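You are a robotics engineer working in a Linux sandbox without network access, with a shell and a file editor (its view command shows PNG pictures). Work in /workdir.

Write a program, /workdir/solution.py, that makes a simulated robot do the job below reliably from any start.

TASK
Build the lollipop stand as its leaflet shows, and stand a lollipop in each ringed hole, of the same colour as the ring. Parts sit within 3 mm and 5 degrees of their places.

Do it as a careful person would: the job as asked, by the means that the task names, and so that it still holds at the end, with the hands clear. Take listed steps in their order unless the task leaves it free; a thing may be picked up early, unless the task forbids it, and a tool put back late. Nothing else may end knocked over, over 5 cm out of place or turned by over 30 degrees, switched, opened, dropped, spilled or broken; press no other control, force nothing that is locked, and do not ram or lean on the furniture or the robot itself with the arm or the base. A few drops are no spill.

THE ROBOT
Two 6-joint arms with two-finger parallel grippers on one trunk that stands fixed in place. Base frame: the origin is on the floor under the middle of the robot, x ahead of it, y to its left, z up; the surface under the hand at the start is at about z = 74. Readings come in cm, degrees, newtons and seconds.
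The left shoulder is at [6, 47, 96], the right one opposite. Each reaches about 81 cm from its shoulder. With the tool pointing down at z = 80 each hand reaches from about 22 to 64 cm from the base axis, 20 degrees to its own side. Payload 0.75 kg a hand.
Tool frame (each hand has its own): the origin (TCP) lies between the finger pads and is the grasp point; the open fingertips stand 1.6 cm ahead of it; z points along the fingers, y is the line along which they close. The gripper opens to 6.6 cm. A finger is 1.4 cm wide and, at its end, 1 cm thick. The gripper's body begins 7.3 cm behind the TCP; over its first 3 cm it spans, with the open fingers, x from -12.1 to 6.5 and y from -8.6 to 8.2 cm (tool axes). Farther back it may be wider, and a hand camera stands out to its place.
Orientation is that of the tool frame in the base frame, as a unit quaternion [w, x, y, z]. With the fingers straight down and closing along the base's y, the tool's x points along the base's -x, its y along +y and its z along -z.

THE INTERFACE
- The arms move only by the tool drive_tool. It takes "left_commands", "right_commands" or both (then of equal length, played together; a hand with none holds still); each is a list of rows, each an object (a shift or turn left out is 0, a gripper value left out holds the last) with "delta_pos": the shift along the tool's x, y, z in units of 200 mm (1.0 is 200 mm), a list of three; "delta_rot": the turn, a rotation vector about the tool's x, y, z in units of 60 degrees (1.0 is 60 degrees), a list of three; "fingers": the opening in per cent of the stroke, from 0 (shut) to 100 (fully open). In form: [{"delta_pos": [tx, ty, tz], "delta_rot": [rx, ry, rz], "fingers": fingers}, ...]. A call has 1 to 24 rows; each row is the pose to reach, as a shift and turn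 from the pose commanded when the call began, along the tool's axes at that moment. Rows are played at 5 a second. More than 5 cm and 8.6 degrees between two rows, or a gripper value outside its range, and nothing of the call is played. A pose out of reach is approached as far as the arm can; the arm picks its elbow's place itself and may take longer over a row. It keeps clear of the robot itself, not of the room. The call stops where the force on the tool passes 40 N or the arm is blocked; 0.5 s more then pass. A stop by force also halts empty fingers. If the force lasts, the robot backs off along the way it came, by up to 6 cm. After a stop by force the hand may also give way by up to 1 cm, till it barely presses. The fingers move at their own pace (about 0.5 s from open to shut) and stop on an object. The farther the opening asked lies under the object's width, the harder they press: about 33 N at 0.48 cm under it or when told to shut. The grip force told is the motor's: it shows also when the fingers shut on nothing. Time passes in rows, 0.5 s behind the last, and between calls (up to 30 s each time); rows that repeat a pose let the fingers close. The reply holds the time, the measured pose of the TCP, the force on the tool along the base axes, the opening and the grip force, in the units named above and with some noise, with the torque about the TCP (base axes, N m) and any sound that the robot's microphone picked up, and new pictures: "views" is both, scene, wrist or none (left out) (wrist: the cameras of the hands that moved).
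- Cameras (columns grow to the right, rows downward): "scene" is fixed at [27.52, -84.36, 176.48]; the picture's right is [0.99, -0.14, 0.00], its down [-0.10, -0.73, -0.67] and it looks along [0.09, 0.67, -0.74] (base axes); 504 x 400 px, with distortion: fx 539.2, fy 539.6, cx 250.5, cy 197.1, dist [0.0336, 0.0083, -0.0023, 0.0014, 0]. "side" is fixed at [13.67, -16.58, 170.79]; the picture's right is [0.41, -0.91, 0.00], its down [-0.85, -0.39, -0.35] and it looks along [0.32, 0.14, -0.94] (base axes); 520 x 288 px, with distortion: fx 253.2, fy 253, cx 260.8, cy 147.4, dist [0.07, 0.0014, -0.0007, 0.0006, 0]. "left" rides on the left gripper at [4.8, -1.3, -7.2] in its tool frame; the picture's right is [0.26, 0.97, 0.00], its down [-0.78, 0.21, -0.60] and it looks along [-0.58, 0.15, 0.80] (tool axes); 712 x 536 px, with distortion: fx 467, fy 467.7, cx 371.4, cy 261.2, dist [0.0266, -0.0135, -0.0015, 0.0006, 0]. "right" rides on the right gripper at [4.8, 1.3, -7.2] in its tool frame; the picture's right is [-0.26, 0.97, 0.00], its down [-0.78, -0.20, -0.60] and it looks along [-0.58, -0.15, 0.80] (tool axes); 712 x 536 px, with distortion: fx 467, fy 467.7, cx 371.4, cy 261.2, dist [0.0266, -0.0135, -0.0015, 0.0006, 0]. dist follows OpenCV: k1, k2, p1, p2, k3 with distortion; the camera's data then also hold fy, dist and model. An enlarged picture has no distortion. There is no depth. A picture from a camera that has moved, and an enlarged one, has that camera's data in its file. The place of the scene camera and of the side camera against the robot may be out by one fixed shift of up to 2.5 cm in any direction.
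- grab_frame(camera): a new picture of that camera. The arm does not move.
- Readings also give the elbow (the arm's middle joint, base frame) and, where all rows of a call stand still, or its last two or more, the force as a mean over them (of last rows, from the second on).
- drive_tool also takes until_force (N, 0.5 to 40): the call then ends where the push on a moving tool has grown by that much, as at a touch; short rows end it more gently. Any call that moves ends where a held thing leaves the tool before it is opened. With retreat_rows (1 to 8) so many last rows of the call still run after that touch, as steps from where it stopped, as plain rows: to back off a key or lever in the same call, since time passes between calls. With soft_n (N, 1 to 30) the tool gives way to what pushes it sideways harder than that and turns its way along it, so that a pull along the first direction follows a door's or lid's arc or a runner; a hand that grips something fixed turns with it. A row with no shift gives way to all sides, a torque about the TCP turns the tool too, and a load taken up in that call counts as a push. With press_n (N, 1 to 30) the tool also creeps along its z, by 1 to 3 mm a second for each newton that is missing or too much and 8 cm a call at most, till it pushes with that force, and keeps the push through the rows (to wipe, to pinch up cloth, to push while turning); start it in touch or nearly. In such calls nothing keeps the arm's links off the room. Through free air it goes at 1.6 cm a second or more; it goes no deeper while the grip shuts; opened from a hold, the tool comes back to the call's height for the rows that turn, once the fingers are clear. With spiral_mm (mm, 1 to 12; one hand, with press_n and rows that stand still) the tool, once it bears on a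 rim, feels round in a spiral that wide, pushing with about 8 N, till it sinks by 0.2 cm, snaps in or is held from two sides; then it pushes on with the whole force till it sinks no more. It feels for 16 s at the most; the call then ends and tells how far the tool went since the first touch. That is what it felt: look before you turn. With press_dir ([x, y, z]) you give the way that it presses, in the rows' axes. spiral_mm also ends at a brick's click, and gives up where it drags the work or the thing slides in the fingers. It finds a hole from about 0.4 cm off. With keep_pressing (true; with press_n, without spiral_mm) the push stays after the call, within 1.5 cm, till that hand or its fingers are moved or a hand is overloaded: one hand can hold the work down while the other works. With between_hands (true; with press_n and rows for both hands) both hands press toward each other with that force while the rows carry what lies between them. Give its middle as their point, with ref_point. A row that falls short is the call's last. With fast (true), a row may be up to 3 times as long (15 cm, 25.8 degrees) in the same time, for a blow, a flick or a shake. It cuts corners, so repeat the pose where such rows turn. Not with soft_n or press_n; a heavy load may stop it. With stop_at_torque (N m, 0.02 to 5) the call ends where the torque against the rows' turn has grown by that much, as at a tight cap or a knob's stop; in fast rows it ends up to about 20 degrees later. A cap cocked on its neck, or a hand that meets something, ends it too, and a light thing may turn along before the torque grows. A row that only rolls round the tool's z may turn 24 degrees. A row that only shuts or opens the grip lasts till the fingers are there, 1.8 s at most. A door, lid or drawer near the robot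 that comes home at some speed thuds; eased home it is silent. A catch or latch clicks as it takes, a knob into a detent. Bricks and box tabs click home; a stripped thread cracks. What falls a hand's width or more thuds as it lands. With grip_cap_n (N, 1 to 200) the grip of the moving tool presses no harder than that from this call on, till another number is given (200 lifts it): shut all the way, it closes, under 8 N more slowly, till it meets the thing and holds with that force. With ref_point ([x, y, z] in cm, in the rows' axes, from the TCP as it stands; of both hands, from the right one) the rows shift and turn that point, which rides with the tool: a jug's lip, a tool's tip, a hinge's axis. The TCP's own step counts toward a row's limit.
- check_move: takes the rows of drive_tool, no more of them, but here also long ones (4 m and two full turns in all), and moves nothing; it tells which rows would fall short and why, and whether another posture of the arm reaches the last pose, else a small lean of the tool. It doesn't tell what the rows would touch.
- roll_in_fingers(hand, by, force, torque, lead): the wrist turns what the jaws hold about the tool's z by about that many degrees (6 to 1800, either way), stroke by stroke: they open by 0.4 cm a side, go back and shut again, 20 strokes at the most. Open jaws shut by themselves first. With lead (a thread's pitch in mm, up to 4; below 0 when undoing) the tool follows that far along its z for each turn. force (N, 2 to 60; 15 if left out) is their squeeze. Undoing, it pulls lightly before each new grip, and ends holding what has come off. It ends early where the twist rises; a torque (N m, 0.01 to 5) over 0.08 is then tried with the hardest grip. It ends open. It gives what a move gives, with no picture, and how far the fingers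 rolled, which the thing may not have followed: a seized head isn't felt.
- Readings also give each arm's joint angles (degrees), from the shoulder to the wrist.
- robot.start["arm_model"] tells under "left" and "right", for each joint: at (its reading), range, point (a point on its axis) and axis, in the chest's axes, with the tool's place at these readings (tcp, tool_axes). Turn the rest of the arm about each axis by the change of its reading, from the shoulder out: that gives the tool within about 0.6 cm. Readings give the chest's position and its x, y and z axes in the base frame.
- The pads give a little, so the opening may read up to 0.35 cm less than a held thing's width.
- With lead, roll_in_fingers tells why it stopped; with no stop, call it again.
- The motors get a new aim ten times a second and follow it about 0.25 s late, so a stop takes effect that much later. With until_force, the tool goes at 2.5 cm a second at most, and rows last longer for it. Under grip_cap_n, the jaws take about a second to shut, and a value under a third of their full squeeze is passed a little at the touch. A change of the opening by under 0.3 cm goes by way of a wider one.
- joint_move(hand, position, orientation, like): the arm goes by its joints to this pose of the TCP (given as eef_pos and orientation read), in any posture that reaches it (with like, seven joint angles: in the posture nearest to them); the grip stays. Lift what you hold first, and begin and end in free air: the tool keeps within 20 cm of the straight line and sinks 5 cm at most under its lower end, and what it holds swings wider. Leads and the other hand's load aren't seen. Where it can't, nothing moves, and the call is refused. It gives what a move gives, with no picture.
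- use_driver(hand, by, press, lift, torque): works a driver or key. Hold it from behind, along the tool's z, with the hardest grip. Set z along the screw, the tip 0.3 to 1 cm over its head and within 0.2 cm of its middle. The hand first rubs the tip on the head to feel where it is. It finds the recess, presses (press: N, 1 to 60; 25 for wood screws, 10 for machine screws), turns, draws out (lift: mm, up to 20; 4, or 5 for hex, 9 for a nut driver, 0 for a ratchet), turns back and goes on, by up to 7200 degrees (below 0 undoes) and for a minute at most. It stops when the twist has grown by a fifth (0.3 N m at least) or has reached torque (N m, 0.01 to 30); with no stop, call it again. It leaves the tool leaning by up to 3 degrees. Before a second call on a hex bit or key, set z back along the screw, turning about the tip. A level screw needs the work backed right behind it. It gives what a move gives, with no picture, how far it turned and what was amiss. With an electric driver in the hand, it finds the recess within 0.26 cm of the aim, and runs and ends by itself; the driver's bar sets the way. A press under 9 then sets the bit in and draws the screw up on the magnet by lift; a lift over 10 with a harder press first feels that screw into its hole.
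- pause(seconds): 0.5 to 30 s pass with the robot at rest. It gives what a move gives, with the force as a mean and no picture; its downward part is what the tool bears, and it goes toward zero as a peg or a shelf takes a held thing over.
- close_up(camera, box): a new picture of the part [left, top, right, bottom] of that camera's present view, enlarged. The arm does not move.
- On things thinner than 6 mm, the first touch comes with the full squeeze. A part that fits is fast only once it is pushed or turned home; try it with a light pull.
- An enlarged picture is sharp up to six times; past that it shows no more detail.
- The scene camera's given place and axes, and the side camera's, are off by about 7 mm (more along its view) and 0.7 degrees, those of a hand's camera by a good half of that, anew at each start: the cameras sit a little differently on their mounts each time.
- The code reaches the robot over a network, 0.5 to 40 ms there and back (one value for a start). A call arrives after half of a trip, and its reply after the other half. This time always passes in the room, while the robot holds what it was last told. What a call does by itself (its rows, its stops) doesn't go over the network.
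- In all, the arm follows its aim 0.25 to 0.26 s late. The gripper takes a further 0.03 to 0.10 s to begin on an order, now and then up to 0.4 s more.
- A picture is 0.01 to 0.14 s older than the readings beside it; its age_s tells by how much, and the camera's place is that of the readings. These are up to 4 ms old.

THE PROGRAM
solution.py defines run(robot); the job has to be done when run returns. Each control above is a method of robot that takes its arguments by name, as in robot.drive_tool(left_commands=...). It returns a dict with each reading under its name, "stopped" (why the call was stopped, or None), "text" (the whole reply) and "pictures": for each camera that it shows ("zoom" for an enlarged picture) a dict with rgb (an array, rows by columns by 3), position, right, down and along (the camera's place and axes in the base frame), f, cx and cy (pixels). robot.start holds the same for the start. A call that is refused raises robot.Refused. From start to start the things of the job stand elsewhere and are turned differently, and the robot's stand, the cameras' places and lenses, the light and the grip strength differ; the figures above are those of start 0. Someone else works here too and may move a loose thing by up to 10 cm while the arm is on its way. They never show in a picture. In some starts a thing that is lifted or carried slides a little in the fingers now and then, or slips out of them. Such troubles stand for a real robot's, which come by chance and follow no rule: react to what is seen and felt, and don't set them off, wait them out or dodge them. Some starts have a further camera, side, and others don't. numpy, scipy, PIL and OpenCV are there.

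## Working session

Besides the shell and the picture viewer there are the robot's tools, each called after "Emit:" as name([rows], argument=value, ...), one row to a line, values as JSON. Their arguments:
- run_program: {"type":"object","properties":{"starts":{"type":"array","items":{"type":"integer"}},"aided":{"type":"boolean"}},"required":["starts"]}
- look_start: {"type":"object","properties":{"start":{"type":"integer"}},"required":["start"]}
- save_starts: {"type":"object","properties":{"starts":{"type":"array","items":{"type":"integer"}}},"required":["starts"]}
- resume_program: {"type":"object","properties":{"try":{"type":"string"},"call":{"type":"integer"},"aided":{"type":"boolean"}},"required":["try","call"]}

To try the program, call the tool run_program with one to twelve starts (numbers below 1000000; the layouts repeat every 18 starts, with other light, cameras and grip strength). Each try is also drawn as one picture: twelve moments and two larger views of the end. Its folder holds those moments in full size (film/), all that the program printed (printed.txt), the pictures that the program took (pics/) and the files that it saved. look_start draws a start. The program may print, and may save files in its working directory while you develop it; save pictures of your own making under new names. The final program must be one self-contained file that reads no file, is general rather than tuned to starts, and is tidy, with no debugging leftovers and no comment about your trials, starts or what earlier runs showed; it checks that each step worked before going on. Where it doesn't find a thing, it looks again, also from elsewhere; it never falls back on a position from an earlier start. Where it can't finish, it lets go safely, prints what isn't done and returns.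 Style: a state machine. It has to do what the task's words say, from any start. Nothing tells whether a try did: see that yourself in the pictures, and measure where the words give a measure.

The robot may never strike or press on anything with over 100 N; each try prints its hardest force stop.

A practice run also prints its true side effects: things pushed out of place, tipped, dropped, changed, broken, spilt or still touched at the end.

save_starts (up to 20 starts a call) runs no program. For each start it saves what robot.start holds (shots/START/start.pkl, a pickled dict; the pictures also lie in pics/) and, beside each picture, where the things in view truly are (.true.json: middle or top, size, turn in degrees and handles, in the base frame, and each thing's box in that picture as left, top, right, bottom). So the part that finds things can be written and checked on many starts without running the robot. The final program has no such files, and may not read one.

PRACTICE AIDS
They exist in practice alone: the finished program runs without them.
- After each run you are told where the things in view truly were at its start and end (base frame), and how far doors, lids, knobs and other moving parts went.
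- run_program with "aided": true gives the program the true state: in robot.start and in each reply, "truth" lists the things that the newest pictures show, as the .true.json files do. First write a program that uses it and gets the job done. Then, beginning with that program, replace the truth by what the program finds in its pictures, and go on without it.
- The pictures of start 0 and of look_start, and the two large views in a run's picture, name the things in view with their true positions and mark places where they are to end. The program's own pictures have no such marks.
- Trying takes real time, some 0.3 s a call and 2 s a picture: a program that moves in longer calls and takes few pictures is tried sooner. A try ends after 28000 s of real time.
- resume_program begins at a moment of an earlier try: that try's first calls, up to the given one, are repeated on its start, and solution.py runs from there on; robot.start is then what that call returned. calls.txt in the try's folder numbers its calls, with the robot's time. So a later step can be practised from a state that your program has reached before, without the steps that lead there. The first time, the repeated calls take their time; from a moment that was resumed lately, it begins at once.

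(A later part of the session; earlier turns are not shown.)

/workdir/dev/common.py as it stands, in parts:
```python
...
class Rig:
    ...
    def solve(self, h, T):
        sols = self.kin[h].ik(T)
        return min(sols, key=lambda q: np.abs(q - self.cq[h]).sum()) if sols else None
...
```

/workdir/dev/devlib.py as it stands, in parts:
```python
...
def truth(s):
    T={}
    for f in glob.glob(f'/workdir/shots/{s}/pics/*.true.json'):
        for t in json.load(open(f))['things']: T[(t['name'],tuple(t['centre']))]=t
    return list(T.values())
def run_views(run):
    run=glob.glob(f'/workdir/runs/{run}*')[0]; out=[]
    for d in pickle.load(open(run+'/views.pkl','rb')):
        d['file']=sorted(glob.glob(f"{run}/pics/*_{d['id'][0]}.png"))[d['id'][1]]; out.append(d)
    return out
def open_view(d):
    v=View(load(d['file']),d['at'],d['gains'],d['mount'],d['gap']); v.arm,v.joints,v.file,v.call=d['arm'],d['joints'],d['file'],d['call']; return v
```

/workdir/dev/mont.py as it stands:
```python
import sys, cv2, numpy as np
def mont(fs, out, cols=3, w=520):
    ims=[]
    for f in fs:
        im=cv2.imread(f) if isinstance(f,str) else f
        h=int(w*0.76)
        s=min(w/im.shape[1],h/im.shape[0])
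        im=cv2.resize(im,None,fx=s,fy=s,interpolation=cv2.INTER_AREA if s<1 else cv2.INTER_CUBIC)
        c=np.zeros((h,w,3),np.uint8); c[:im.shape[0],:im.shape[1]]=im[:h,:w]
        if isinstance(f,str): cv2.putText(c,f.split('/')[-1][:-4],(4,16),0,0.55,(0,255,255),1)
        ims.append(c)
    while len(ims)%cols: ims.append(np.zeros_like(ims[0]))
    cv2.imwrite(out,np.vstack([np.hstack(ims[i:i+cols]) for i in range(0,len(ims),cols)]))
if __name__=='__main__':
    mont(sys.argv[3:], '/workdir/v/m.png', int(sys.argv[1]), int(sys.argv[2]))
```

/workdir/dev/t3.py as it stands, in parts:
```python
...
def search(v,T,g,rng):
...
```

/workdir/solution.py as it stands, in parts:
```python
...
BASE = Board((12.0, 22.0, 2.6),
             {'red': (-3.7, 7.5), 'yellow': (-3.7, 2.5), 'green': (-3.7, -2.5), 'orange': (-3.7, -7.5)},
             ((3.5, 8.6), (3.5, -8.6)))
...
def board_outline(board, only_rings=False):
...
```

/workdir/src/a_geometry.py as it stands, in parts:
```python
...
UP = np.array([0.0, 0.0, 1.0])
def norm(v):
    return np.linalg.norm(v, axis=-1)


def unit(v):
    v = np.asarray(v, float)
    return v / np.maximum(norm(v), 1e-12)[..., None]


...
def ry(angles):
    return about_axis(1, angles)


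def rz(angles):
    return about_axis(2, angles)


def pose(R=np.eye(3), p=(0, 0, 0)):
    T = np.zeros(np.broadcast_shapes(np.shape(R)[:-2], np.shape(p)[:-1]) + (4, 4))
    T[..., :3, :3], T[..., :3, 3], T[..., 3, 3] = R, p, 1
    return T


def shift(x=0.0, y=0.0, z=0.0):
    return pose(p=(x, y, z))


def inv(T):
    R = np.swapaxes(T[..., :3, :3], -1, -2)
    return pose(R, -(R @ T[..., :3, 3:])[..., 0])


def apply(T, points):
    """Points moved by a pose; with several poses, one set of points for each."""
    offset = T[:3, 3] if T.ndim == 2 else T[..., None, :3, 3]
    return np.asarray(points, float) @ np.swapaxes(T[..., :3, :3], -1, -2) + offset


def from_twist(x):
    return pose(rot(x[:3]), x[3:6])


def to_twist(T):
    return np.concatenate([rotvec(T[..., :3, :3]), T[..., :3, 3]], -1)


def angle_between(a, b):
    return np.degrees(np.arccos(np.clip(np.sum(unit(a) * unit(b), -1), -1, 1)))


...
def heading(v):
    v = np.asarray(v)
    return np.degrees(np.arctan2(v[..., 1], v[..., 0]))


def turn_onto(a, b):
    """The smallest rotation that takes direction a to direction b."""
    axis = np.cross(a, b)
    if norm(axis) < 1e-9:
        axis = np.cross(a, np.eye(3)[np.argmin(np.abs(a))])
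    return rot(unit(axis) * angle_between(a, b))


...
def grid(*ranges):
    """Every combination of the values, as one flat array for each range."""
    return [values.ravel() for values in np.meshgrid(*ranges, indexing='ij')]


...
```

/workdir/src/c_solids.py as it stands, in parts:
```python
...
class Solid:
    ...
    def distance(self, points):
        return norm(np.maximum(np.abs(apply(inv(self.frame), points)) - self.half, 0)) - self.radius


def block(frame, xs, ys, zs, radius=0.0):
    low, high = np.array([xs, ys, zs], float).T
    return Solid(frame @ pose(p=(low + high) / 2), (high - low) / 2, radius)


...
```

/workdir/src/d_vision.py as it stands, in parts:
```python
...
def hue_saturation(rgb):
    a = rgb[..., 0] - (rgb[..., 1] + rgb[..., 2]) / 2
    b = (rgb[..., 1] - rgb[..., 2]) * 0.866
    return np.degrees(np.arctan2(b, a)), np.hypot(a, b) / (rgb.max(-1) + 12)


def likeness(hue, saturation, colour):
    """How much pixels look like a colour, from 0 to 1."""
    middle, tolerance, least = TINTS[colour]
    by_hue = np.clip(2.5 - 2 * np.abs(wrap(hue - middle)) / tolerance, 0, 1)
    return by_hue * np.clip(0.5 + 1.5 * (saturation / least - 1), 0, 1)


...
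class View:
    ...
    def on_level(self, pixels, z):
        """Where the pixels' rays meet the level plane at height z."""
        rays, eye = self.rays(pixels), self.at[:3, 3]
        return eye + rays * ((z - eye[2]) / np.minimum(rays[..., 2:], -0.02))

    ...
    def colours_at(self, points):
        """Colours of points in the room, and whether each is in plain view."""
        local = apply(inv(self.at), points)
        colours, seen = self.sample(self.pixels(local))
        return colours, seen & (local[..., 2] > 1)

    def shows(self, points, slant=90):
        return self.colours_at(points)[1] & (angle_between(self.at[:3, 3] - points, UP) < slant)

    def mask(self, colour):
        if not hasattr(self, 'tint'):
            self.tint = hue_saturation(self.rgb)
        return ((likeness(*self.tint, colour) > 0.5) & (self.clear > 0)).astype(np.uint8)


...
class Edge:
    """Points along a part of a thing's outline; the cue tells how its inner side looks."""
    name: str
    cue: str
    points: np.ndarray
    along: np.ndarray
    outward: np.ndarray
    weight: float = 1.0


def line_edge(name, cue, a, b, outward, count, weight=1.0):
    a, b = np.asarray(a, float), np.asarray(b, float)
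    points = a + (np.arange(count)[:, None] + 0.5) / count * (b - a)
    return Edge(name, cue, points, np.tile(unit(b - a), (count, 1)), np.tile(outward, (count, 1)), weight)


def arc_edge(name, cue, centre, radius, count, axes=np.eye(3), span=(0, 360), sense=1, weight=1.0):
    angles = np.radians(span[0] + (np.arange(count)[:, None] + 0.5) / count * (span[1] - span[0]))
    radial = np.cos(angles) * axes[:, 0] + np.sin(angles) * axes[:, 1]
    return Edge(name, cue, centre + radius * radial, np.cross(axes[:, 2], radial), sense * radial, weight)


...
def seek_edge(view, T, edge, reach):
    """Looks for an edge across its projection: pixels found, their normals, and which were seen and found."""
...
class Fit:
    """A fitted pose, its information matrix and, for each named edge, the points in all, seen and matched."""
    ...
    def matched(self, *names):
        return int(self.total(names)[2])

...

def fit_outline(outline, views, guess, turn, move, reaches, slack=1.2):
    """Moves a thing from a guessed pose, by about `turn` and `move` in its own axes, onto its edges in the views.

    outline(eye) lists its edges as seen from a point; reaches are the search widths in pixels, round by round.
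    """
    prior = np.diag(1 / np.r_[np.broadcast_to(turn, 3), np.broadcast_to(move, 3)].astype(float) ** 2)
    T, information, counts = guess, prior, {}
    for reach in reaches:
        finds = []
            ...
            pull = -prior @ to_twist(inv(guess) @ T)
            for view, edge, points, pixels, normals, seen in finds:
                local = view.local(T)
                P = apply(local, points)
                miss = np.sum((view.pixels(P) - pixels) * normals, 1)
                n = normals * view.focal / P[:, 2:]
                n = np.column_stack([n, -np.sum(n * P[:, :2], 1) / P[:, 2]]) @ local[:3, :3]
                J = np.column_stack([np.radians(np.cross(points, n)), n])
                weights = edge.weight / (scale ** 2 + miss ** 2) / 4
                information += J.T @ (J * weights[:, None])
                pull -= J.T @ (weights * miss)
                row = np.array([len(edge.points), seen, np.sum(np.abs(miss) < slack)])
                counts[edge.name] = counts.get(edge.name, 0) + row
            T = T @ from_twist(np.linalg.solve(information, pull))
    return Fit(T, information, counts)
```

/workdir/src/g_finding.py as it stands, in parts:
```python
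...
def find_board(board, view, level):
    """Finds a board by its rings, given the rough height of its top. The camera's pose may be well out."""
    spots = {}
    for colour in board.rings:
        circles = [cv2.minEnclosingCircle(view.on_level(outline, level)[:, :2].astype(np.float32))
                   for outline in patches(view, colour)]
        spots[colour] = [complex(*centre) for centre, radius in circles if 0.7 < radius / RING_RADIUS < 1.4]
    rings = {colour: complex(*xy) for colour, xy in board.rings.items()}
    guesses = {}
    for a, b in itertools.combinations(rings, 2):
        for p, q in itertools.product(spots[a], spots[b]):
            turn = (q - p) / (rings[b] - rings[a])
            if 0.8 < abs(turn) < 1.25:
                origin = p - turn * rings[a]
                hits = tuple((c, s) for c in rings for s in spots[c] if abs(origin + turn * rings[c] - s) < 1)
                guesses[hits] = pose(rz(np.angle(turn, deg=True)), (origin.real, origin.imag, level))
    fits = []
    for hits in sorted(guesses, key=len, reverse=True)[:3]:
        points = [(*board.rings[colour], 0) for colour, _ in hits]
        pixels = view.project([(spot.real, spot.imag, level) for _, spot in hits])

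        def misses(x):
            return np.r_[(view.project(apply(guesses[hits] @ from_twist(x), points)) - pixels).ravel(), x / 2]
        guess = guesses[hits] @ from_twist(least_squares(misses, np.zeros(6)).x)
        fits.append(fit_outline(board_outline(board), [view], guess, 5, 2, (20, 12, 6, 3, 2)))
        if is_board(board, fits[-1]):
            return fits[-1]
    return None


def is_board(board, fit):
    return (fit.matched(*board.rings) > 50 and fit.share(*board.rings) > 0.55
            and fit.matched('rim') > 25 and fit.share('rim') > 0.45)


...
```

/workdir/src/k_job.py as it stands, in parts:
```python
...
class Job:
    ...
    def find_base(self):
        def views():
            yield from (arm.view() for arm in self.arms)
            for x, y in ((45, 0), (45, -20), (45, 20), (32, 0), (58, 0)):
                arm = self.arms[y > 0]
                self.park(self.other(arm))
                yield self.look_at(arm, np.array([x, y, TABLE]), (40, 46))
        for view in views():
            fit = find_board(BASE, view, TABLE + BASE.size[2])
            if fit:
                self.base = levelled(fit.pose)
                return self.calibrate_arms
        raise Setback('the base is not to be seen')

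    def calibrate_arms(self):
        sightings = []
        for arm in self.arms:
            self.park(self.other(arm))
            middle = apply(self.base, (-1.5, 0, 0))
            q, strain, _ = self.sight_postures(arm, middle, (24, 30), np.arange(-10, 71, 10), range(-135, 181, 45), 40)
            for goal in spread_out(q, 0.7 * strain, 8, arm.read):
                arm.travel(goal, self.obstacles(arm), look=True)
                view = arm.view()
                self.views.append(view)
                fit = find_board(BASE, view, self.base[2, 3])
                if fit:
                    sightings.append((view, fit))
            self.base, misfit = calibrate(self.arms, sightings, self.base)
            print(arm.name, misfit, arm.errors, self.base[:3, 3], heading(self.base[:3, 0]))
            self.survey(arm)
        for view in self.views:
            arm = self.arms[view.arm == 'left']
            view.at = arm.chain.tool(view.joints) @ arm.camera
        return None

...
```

```bash
cd /workdir; cat > src/e_parts.py <<'EOF'


# ---------------------------------------------------------------- the parts

TABLE = 74.0
RING_RADIUS = 1.35


def rod_edges(name, cue, eye, radius, low, high, count, ends):
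    """The silhouette of a rod along z: its two sides and the named ends."""
    axes = rz(heading(eye))
    spread = math.degrees(math.acos(min(radius / max(norm(eye[:2]), 1e-6), 1)))
    edges = []
    for side in (-1, 1):
        outward = axes @ rz(side * spread)[:, 0]
        edges.append(line_edge(name, cue, radius * outward + low * UP, radius * outward + high * UP, outward, count))
    for z, sense in ((low, -1), (high, 1)):
        if z in ends:
            span = (spread, 360 - spread) if (eye[2] - z) * sense > 0 else (-spread, spread)
            edges.append(arc_edge(ends[z], cue, z * UP, radius, round(4 + 12 * radius), axes, span))
            edges[-1].outward = edges[-1].outward + sense * UP
    return edges


def passes_rod(eye, points, radius, low, high):
    """Whether the lines of sight to the points go through a rod along z."""
    rays = points - eye
    limits = np.sort((np.array([low, high]) - eye[2]) / (rays[:, 2:] + 1e-9), 1)
    nearest = -rays[:, :2] @ eye[:2] / (np.sum(rays[:, :2] ** 2, 1) + 1e-9)
    return norm(eye[:2] + rays[:, :2] * np.clip(nearest, *limits.T)[:, None]) < radius


class Part:
    """A thing on the table: where it is, how it looks, and the room that it takes."""
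    blocks = ()

    def __init__(self, name):
        self.name, self.pose = name, None

    def solids(self, at=None):
        return [block(self.pose if at is None else at, *sizes) for sizes in self.blocks]

    def spheres(self):
        """Spheres (x, y, z, radius) that stand for the part while it is carried."""
        rows = []
        for *spans, radius in self.blocks:
            size = max(radius, 0.7)
            inset = size - radius
            steps = [np.linspace(a + inset, b - inset, math.ceil((b - a) / 2.5) + 1) if b - a > 2 * inset
                     else [(a + b) / 2] for a, b in spans]
            rows += [(*point, size) for point in itertools.product(*steps)]
        return np.array(rows)


class Board(Part):
    """A drilled board; its frame lies in the middle of the top, x toward the back, y to the left."""
    size, rings, holes = (), {}, ()

    def __init__(self, name):
        super().__init__(name)
        x, y = self.size[0] / 2, self.size[1] / 2
        self.blocks = (((-x, x), (-y, y), (-self.size[2], 0), 0.0),)
        self.edges = [arc_edge(colour, colour, np.r_[xy, 0], RING_RADIUS, 36) for colour, xy in self.rings.items()]
        for s in (-1, 1):
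            self.edges.append(line_edge('rim', 'light', (s * x, -y, 0), (s * x, y, 0), (s, 0, 0), 40))
            self.edges.append(line_edge('rim', 'light', (-x, s * y, 0), (x, s * y, 0), (0, s, 0), round(4 * x)))

    def outline(self, eye):
        return self.edges

    def is_seen(self, fit):
        return (fit.matched(*self.rings) > 40 and fit.share(*self.rings) > 0.5
                and fit.matched('rim') > 20 and fit.share('rim') > 0.4)


class Base(Board):
    size = (12.0, 22.0, 2.6)
    rings = {'orange': (-3.7, -7.5), 'green': (-3.7, -2.5), 'yellow': (-3.7, 2.5), 'red': (-3.7, 7.5)}
    holes = ((3.5, 8.6), (3.5, -8.6))


class Shelf(Board):
    size = (4.8, 20.4, 1.8)
    rings = {'pink': (-0.8, -5.0), 'blue': (-0.8, 0.0), 'purple': (-0.8, 5.0)}
    holes = ((0.0, 8.6), (0.0, -8.6))
    slot = (1.5, 0.0)


class Post(Part):
    """A rod with a pin at each end; its frame lies in its middle, z along it."""
    radius, half, pin_radius, pin = 1.0, 3.5, 0.5, 1.5
    blocks = (((0, 0), (0, 0), (-2.8, 2.8), 1.05), ((0, 0), (0, 0), (-4.6, 4.6), 0.5))

    def outline(self, eye):
        end = self.half + self.pin - 0.05
        body = rod_edges('body', 'wood', eye, self.radius, -self.half, self.half, 24,
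                         {-self.half: 'shoulder', self.half: 'shoulder'})
        pins = rod_edges('pin', 'wood', eye, self.pin_radius, self.half, end, 6, {end: 'pin'})
        pins += rod_edges('pin', 'wood', eye, self.pin_radius, -end, -self.half, 6, {-end: 'pin'})
        return ([edge.without(passes_rod(eye, edge.points, self.pin_radius + 0.1, -end, end)) for edge in body]
                + [edge.without(passes_rod(eye, edge.points, self.radius + 0.1, -self.half, self.half))
                   for edge in pins])

    def is_seen(self, fit):
        return fit.matched() > 25 and fit.share() > 0.45


class Sign(Part):
    """A printed panel with a tab below; its frame lies in the middle of the panel's lower edge, x toward the back."""
    half_width, height, half_tab, tab, half_thickness = 7.0, 10.6, 3.0, 1.7, 0.15
    blocks = (((0, 0), (-6.9, 6.9), (0.1, 10.5), 0.15), ((0, 0), (-2.9, 2.9), (-1.6, 0), 0.15))

    def outline(self, eye):
        w, h, t, d = self.half_width, self.height, self.half_tab, -self.tab
        lines = [('top', (-w, h), (w, h), (0, 1), 40), ('tab', (-t, d), (t, d), (0, -1), 18)]
        for s in (-1, 1):
            lines += [('side', (s * w, 0), (s * w, h), (s, 0), 30), ('foot', (s * t, 0), (s * w, 0), (0, -1), 12),
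                      ('tab', (s * t, d), (s * t, 0), (s, 0), 5)]
        edges = []
        for name, a, b, outward, count in lines:
            facing = (eye[1:] - a) @ outward > 0
            x = self.half_thickness * np.sign(eye[0]) * (-1 if facing else 1)
            edges.append(line_edge(name, 'print', (x, *a), (x, *b), (x, *outward), count))
        return edges

    def is_seen(self, fit):
        return fit.matched() > 40 and fit.share('top', 'side', 'foot') > 0.4


class Lollipop(Part):
    """Its frame lies in the middle of the head, z pointing away from the stick."""
    radius, stick_radius, neck, length = 1.32, 0.19, 2.6, 7.5
    blocks = (((0, 0), (0, 0), (0, 0), 1.35), ((0, 0), (0, 0), (-7.3, -2), 0.25))

    def __init__(self, colour):
        super().__init__(colour + ' lollipop')
        self.colour = colour

    def head_outline(self, eye):
        share = min(self.radius ** 2 / (eye @ eye), 0.9)
        return [arc_edge('head', self.colour, eye * share, self.radius * math.sqrt(1 - share), 48,
                         turn_onto(UP, unit(eye)))]

    def outline(self, eye):
        head = self.head_outline(eye)[0]
        stick = rod_edges('stick', 'white', eye, self.stick_radius, -self.length, -self.neck - 0.2, 20,
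                          {-self.length: 'tip'})
        return [head.without(head.points[:, 2] < -0.8 * self.radius),
                *(edge.without(self.is_covered(eye, edge.points)) for edge in stick)]

    def is_covered(self, eye, points):
        """Whether the head or the wrapper's neck lies on the lines of sight to the points."""
        behind_head = norm(np.cross(unit(points - eye), eye)) < self.radius + 0.05
        return behind_head | passes_rod(eye, points, 0.5, -self.neck, -1)

    def is_seen(self, fit):
        return fit.matched('head') > 14 and fit.share('head') > 0.45
EOF
python3 - <<'EOF'
s=open('/workdir/src/d_vision.py').read()
s=s.replace('''    outward: np.ndarray
    weight: float = 1.0
''','''    outward: np.ndarray

    def without(self, dropped):
        return Edge(self.name, self.cue, self.points[~dropped], self.along[~dropped], self.outward[~dropped])
''')
s=s.replace("count, weight=1.0):","count):").replace("np.tile(outward, (count, 1)), weight)","np.tile(outward, (count, 1)))").replace("span=(0, 360), sense=1, weight=1.0):","span=(0, 360)):").replace("sense * radial, weight)","radial)")
s=s.replace("weights = edge.weight / (scale ** 2 + miss ** 2) / 4","weights = 0.25 / (scale ** 2 + miss ** 2)")
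a=s.index("def fit_outline")
s=s[:a]+'''def fit_outline(outline, views, guess, turn, move, reaches, slack=1.2, start=None):
    """Moves a thing from a guessed pose, by about `turn` and `move` in its own axes, onto its edges in the views.

    outline(eye) lists its edges as seen from a point; reaches are the search widths in pixels, round by round.
    """
    prior = np.diag(1 / np.r_[np.broadcast_to(turn, 3), np.broadcast_to(move, 3)].astype(float) ** 2)
    T, information, counts = guess if start is None else start, prior, {}
    for reach in reaches:
        finds = []
        for view in views:
            local = view.local(T)
            edges = [edge for edge in outline(inv(local)[:3, 3]) if len(edge.points)]
            names = np.concatenate([[edge.name] * len(edge.points) for edge in edges])
            points = np.concatenate([edge.points for edge in edges])
            sought = [np.concatenate(column) for column in zip(*(seek_edge(view, local, e, reach) for e in edges))]
            finds.append((view, names, points, *sought))
        scale = max(0.5 * slack, reach / 4)
        for _ in range(4):
            information, tallies = prior.copy(), []
            pull = -prior @ to_twist(inv(guess) @ T)
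            for view, names, points, pixels, normals, seen, found in finds:
                local = view.local(T)
                P = apply(local, points)
                miss = np.sum((view.pixels(P) - pixels) * normals, 1)
                n = normals * view.focal / P[:, 2:]
                n = np.column_stack([n, -np.sum(n * P[:, :2], 1) / P[:, 2]]) @ local[:3, :3]
                J = np.column_stack([np.radians(np.cross(points, n)), n])
                weights = found * 0.25 / (scale ** 2 + miss ** 2)
                information += J.T @ (J * weights[:, None])
                pull -= J.T @ (weights * miss)
                tallies.append((names, np.column_stack([np.ones(len(miss)), seen, found & (np.abs(miss) < slack)])))
            T = T @ from_twist(np.linalg.solve(information, pull))
        counts = {}
        for names, tally in tallies:
            for name in set(names):
                counts[name] = counts.get(name, 0) + tally[names == name].sum(0)
    return Fit(T, information, counts)
'''
s=s.replace('''    def mask(self, colour):
        if not hasattr(self, 'tint'):
            self.tint = hue_saturation(self.rgb)
        return ((likeness(*self.tint, colour) > 0.5) & (self.clear > 0)).astype(np.uint8)
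''','''    def mask(self, colour):
        return ((likeness(*hue_saturation(self.rgb), colour) > 0.5) & (self.clear > 0)).astype(np.uint8)
''')
open('/workdir/src/d_vision.py','w').write(s)

s=open('/workdir/src/g_finding.py').read()
s=s.replace("""        fits.append(fit_outline(board_outline(board), [view], guess, 5, 2, (20, 12, 6, 3, 2)))
        if is_board(board, fits[-1]):
            return fits[-1]
""","""        fit = fit_outline(board.outline, [view], guess, 5, 2, (20, 12, 6, 3, 2))
        if board.is_seen(fit):
            return fit
""").replace("    fits = []\n","")
a=s.index("def is_board"); b=s.index("def calibrate")
s=s[:a]+'''def showing(views, point, most=8):
    """The nearest views that have a point in plain view."""
    return sorted((view for view in views if view.shows(point[None])[0]),
                  key=lambda view: norm(view.at[:3, 3] - point))[:most]


def head_guesses(view, colour):
    """Where round patches of a colour would be if they were lollipop heads."""
    scale = view.focal[0] / max(view.at[2, 3] - TABLE, 8)
    mask = (cv2.GaussianBlur(view.mask(colour) * 255, (0, 0), 0.3 * scale) > 115).astype(np.uint8)
    count, labels = cv2.connectedComponents(mask)
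    depths = cv2.distanceTransform(mask, cv2.DIST_L2, 5)
    guesses = []
    for label in range(1, count):
        _, radius, _, centre = cv2.minMaxLoc(depths, (labels == label).astype(np.uint8))
        ray = view.rays(np.array(centre, float))
        point = view.at[:3, 3] + ray * view.focal[0] * Lollipop.radius / (radius + 0.5) / (ray @ view.at[:3, 2])
        error = 0.2 * (view.at[2, 3] - point[2])
        if abs(point[2] - TABLE - Lollipop.radius) < error:
            guesses.append(view.on_level(np.array(centre, float), TABLE + Lollipop.radius))
        if TABLE + 2.5 < point[2] < TABLE + 22:
            guesses.append(point)
    return guesses


def stick_evidence(lollipop, views, head, directions):
    """How well the pictures show a white stick and a coloured neck going from the head in each direction."""
    steps = np.r_[1.8, 2.2, np.linspace(3.0, 7.2, 10), 8.1, 8.6]
    weights = np.r_[1.5, 1.5, np.ones(10), -1.5, -1.5]
    total, count = 0, 0
    for view in views:
        eye = view.at[:3, 3]
        points = head + directions[:, None] * steps[:, None]
        across = 0.42 * unit(np.cross(directions, head - eye))[:, None]
        (middle, seen), (left, _), (right, _) = (view.colours_at(points + k * across) for k in (0, -1, 1))
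        ridge = np.log((middle.min(-1) + 10) / (np.maximum(left.min(-1), right.min(-1)) + 10))
        evidence = np.clip(ridge / 0.12, 0, 1)
        evidence[:, :2] = likeness(*hue_saturation(middle[:, :2]), lollipop.colour)
        seen &= norm(np.cross(unit(points - eye), head - eye)) > lollipop.radius + 0.1
        total = total + (evidence * seen) @ weights
        count = count + seen @ np.maximum(weights, 0)
    return total / (count + 3)


def find_lollipop(lollipop, views, avoided=(), near=None):
    """Finds a lollipop by its round head and its stick; heads inside the avoided solids don't count."""
    tried, best = [], (0, None)
    guesses = [guess for view in views for guess in head_guesses(view, lollipop.colour)]
    guesses.sort(key=lambda guess: -sum(norm(guess - other) < 1.2 for other in guesses))
    for guess in guesses:
        wrong = any(solid.distance(guess) < 0.3 for solid in avoided) or (near is not None and norm(guess - near) > 14)
        seeing = showing(views, guess, 6)
        if wrong or not seeing or len(tried) > 16 or any(norm(guess - other) < 1 for other in tried):
            continue
        fit = fit_outline(lollipop.head_outline, seeing, pose(p=guess), 0.01, 1.5, (10, 6, 4, 3), 2)
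        head = fit.pose[:3, 3]
        tried += [guess, head]
        if not lollipop.is_seen(fit) or head[2] < TABLE + 0.5 or any(s.distance(head) < 0.3 for s in avoided):
            continue
        head[2] = max(head[2], TABLE + lollipop.radius)
        azimuth, dip = grid(np.arange(0, 360, 2.5), np.arange(-6, 91, 3))
        directions = (rz(azimuth) @ ry(dip))[..., 0]
        directions = directions[head[2] + lollipop.length * directions[:, 2] > TABLE - 0.6]
        evidence = stick_evidence(lollipop, seeing, head, directions)
        score = fit.share() * evidence.max() * min(len(seeing), 3) ** 0.5
        if evidence.max() > 0.3 and score > best[0]:
            guess = pose(turn_onto(UP, -directions[np.argmax(evidence)]), head)
            best = score, fit_outline(lollipop.outline, seeing, guess, (3, 3, 0.01), 0.3, (4, 3, 2), 2)
    return best[1]


'''+s[b:]
s=s.replace("BASE.size","Base.size")
open('/workdir/src/g_finding.py','w').write(s)
s=open('/workdir/src/k_job.py').read()
s=s.replace("find_board(BASE,","find_board(Base('base'),").replace("BASE.size","Base.size")
open('/workdir/src/k_job.py','w').write(s)
EOF
cd dev; cat > t17.py <<'EOF'
from devlib import *
import re
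def survey(run):
    V=[open_view(d) for d in run_views(run)]; V=[v for v in V if v.call>0]
    s=int(run.split('start')[1]); T=truth(s%18)
    txt=open(f'/workdir/runs/{run}/printed.txt').read(); m=re.search(r'left .*\[([^\]]*)\] (\S+)\n',txt)
    B=pose(rz(float(m[2])),[float(x) for x in m[1].split()]); Bt=shift(*[t for t in T if t['name']=='stand base'][0]['centre'][:2],76.6)
    return V,T,B,B@inv(Bt)
RUNS=sorted(os.path.basename(f) for f in glob.glob('/workdir/runs/01[01]_*'))
if __name__=='__main__':
  for run in RUNS:
    V,T,B,W=survey(run); base=Base('b'); base.pose=B; shelf=Shelf('s'); t0=time.time()
    F=[F for v in V for F in [find_board(shelf,v,75.8)] if F]; shelf.pose=max(F,key=lambda f:f.matched()).pose
    tr={t['name']:apply(W,t['centre']) for t in T}
    print(run,len(V),'shelf',len(F),apply(shelf.pose,(0,0,-.9))-tr['stand shelf'],'%.1fs'%(time.time()-t0))
    for c in list(base.rings)+list(shelf.rings)+['brown']:
        L=Lollipop(c); t0=time.time(); F=find_lollipop(L,V,base.solids()+shelf.solids())
        if not F: print('   ',c,'NOT FOUND'); continue
        cols=np.array([v.colours_at(F.pose[:3,3]+np.random.normal(0,.4,(30,3)))[0] for v in showing(V,F.pose[:3,3])]).reshape(-1,3); col=np.median(cols,0)
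        e=apply(F.pose,(0,0,-3.1))-tr.get(L.name,np.nan)
        if norm(e)>.35 or c in('brown','orange') or F.share('stick')<.5: print('   ',c,e,'z %.2f tilt %.0f'%(F.pose[2,3],angle_between(F.pose[:3,2],UP)),'head %.2f stick %.2f'%(F.share('head'),F.share('stick')),col,np.array(hue_saturation(col)),'%.1fs'%(time.time()-t0))
EOF
python3 t17.py
```

```text
010_start0 26 shelf 5 [ 0.07 -0.11 -0.01] 4.7s
    orange [ 0.01 -0.07 -0.05] z 75.35 tilt 80 head 0.87 stick 0.95 [180.9   92.14  30.75] [23.99  0.68] 2.3s
    green [-0.11 -0.11  0.63] z 75.42 tilt 92 head 0.64 stick 0.86 [ 64.97 146.07  59.8 ] [116.93   0.53] 1.7s
    blue [ 0.29 -0.01  0.34] z 75.56 tilt 84 head 0.80 stick 0.67 [ 43.43  95.26 158.6 ] [-146.7     0.59] 1.4s
    brown [-11.5   -3.35  -3.98] z 75.36 tilt 80 head 0.89 stick 0.95 [175.46  91.13  31.21] [24.42  0.67] 2.2s
010_start10 26 shelf 13 [0.02 0.   0.1 ] 4.8s
    orange NOT FOUND
    red [-0.07 -0.16  0.57] z 75.54 tilt 88 head 0.91 stick 0.79 [157.35  43.03  46.22] [-1.4   0.67] 1.8s
    purple NOT FOUND
    brown [13.64 15.26 -4.1 ] z 75.40 tilt 76 head 0.88 stick 0.66 [186.65 100.15  41.38] [23.71  0.64] 2.4s
011_start1 29 shelf 16 [ 0.98 -4.13 -0.07] 4.8s
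    orange [ 58.31 -39.     4.88] z 82.67 tilt 56 head 0.57 stick 0.88 [134.22  81.35  57.86] [17.47  0.46] 1.9s
    green [31.71 12.52 -0.08] z 75.17 tilt 85 head 0.75 stick 0.98 [ 73.73 158.3   67.35] [116.4    0.52] 1.5s
    yellow [ 9.73  4.33 -0.01] z 75.43 tilt 81 head 0.78 stick 0.96 [220.04 186.15  50.14] [49.14  0.67] 1.5s
    red [-16.9   -5.93   0.18] z 75.42 tilt 85 head 0.82 stick 0.81 [192.67  54.54  57.37] [-1.03  0.67] 2.3s
    pink [-18.36 -20.09  -0.27] z 75.30 tilt 79 head 0.73 stick 0.91 [181.22 110.51 143.4 ] [-27.69   0.32] 2.0s
    blue [-1.15 -9.    0.  ] z 75.40 tilt 82 head 0.72 stick 0.94 [ 83.69 125.28 178.32] [-146.      0.43] 2.1s
    purple [ 3.16 18.75  0.32] z 75.59 tilt 85 head 0.70 stick 1.00 [129.57 101.89 185.42] [-101.02    0.37] 2.4s
    brown NOT FOUND
011_start13 29 shelf 16 [-0.1  -0.07 -0.05] 4.2s
    orange [ 59.93 -40.19   6.  ] z 82.67 tilt 56 head 0.57 stick 0.88 [133.99  81.27  57.74] [17.54  0.46] 1.8s
    brown NOT FOUND
011_start17 27 shelf 10 [ 0.    0.02 -0.02] 4.2s
    orange [ 0.02 -0.06  0.03] z 75.45 tilt 82 head 0.81 stick 0.75 [184.74  98.28  32.76] [25.45  0.67] 2.3s
    yellow [0.05 0.01 0.47] z 75.93 tilt 81 head 0.86 stick 0.88 [175.46 141.69  30.48] [47.14  0.7 ] 1.5s
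    purple [-0.18  0.26  0.25] z 75.67 tilt 82 head 0.73 stick 0.95 [ 91.06  58.85 146.73] [-98.76   0.49] 1.3s
    brown [16.33 -0.41 -3.83] z 75.45 tilt 82 head 0.77 stick 0.78 [185.23  96.27  31.12] [24.9   0.68] 2.1s
011_start2 28 shelf 17 [ 0.01 -0.05 -0.02] 4.2s
    orange [-0.09 -0.05  0.08] z 75.34 tilt 85 head 0.82 stick 0.96 [178.65  97.1   36.54] [25.13  0.65] 2.3s
    purple NOT FOUND
    brown [-12.65  -3.97  -3.82] z 75.32 tilt 85 head 0.81 stick 0.96 [171.3  100.92  45.06] [26.2  0.6] 2.4s
011_start3 26 shelf 13 [ 0.05 -0.04  0.01] 3.5s
    orange [ 0.   -0.12 -0.12] z 75.38 tilt 80 head 0.81 stick 0.99 [183.64 108.57  62.17] [22.24  0.54] 1.6s
    red NOT FOUND
    brown [ -8.11 -37.23  -4.  ] z 75.37 tilt 80 head 0.82 stick 0.99 [187.35 109.6   60.07] [22.71  0.56] 2.2s
011_start4 28 shelf 15 [-0.04  0.01 -0.08] 4.0s
    orange [ 52.67 -13.92   0.52] z 75.23 tilt 96 head 0.72 stick 0.00 [122.49  75.17  55.05] [16.89  0.45] 1.9s
    yellow NOT FOUND
    blue [0.05 0.1  0.45] z 75.45 tilt 91 head 0.78 stick 0.74 [ 44.73  98.72 158.94] [-148.2     0.58] 1.6s
    brown [16.06 -6.   -3.76] z 75.62 tilt 82 head 0.79 stick 1.00 [212.97 129.75  66.45] [25.51  0.57] 2.7s
011_start6 29 shelf 19 [-0.04 -0.11  0.03] 5.7s
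    orange [ 0.07  0.17 -0.09] z 75.26 tilt 82 head 0.80 stick 0.91 [164.92  95.49  53.89] [21.76  0.55] 2.7s
    brown [-12.69   8.64  -3.99] z 75.25 tilt 82 head 0.81 stick 0.90 [165.56  95.88  51.31] [22.77  0.56] 2.8s
011_start7 27 shelf 10 [0.01 0.01 0.  ] 4.9s
    orange [ 30.75 -39.48   4.75] z 81.45 tilt 57 head 0.58 stick 0.17 [115.95  69.42  49.94] [16.68  0.46] 2.3s
    brown NOT FOUND
```

```bash
cd /workdir/dev; sed -i "s|run=glob.glob(f'/workdir/runs/{run}\*')\[0\]; out=\[\]|run=f'/workdir/runs/{run}'; out=[]|" devlib.py; cat > t18.py <<'EOF'
from t17 import *
for run in RUNS:
    V,T,B,W=survey(run); tr={t['name']:(apply(W,t['centre']),t) for t in T}; o=[]
    for c in ('brown','orange','red','pink','post'):
        p,t=tr[c+' lollipop' if c!='post' else 'stand post']; a=math.radians(t['yaw']+90)
        head=p if c=='post' else p+[0,0,3.1] if t['tilt']<10 else p+[-3.06*math.cos(a),-3.06*math.sin(a),.5 if t['tilt']>70 else 1.3]
        R=[]
        for v in showing(V,head,6):
            col=v.colours_at(head+np.random.uniform(-.6,.6,(200,3)))[0]; h,s=hue_saturation(col); col=col[s>.6*np.percentile(s,80)]
            px=v.rgb[::8,::8][v.clear[::8,::8]>0]; g=np.median(px[hue_saturation(px)[1]<.12].mean(1))
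            m=np.median(col,0); R.append([*hue_saturation(m),m[0]/g,g])
        R=np.array(R); o.append('%s h%.0f s%.2f(%.2f) v%.2f(%.2f)'%(c[:2],np.median(R[:,0]),np.median(R[:,1]),R[:,1].std(),np.median(R[:,2]),R[:,2].std()))
    print(run[4:],' | '.join(o))
EOF
python3 t18.py
```

```text
start0 br h19 s0.37(0.01) v0.51(0.06) | or h25 s0.68(0.02) v1.22(0.08) | re h-1 s0.67(0.02) v1.06(0.11) | pi h-26 s0.34(0.01) v1.20(0.08) | po h28 s0.38(0.04) v0.58(0.09)
start10 br h18 s0.36(0.01) v0.51(0.08) | or h24 s0.65(0.02) v1.24(0.11) | re h-1 s0.67(0.00) v1.05(0.01) | pi h-25 s0.33(0.01) v1.22(0.05) | po h27 s0.43(0.04) v0.58(0.03)
start1 br h18 s0.35(0.02) v0.52(0.05) | or h-154 s0.03(0.01) v1.16(0.13) | re h-97 s0.01(0.00) v1.01(0.08) | pi h-26 s0.33(0.01) v1.21(0.24) | po h27 s0.37(0.05) v0.63(0.17)
start13 br h19 s0.40(0.02) v0.55(0.21) | or h24 s0.61(0.01) v1.78(0.31) | re h-1 s0.66(0.02) v1.13(0.48) | pi h-28 s0.32(0.00) v1.18(0.25) | po h26 s0.40(0.06) v0.50(0.30)
start17 br h19 s0.36(0.00) v0.51(0.10) | or h25 s0.70(0.05) v1.27(0.10) | re h-1 s0.68(0.01) v1.07(0.56) | pi h-26 s0.33(0.01) v1.35(0.05) | po h30 s0.38(0.03) v0.55(0.10)
start2 br h19 s0.35(0.02) v0.43(0.12) | or h24 s0.66(0.01) v1.34(0.25) | re h-1 s0.63(0.04) v1.02(0.13) | pi h-26 s0.34(0.01) v1.30(0.11) | po h29 s0.37(0.02) v0.57(0.08)
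start3 br h19 s0.37(0.02) v0.52(0.30) | or h24 s0.63(0.04) v1.25(0.13) | re h-1 s0.67(0.04) v1.13(0.66) | pi h-26 s0.33(0.01) v1.21(0.15) | po h29 s0.37(0.03) v0.63(0.13)
start4 br h19 s0.37(0.04) v0.63(0.20) | or h26 s0.68(0.01) v1.32(0.04) | re h-1 s0.68(0.02) v1.09(0.14) | pi h-27 s0.33(0.00) v1.39(0.24) | po h28 s0.37(0.06) v0.56(0.27)
start6 br h19 s0.39(0.01) v0.49(0.12) | or h25 s0.62(0.03) v0.98(0.40) | re h-2 s0.69(0.01) v1.20(0.05) | pi h-25 s0.32(0.02) v1.31(0.08) | po h24 s0.40(0.08) v0.52(0.31)
start7 br h19 s0.37(0.02) v0.51(0.09) | or h26 s0.69(0.02) v1.16(0.20) | re h-1 s0.67(0.02) v0.94(0.23) | pi h-26 s0.34(0.01) v1.23(0.19) | po h27 s0.34(0.03) v0.68(0.07)
```

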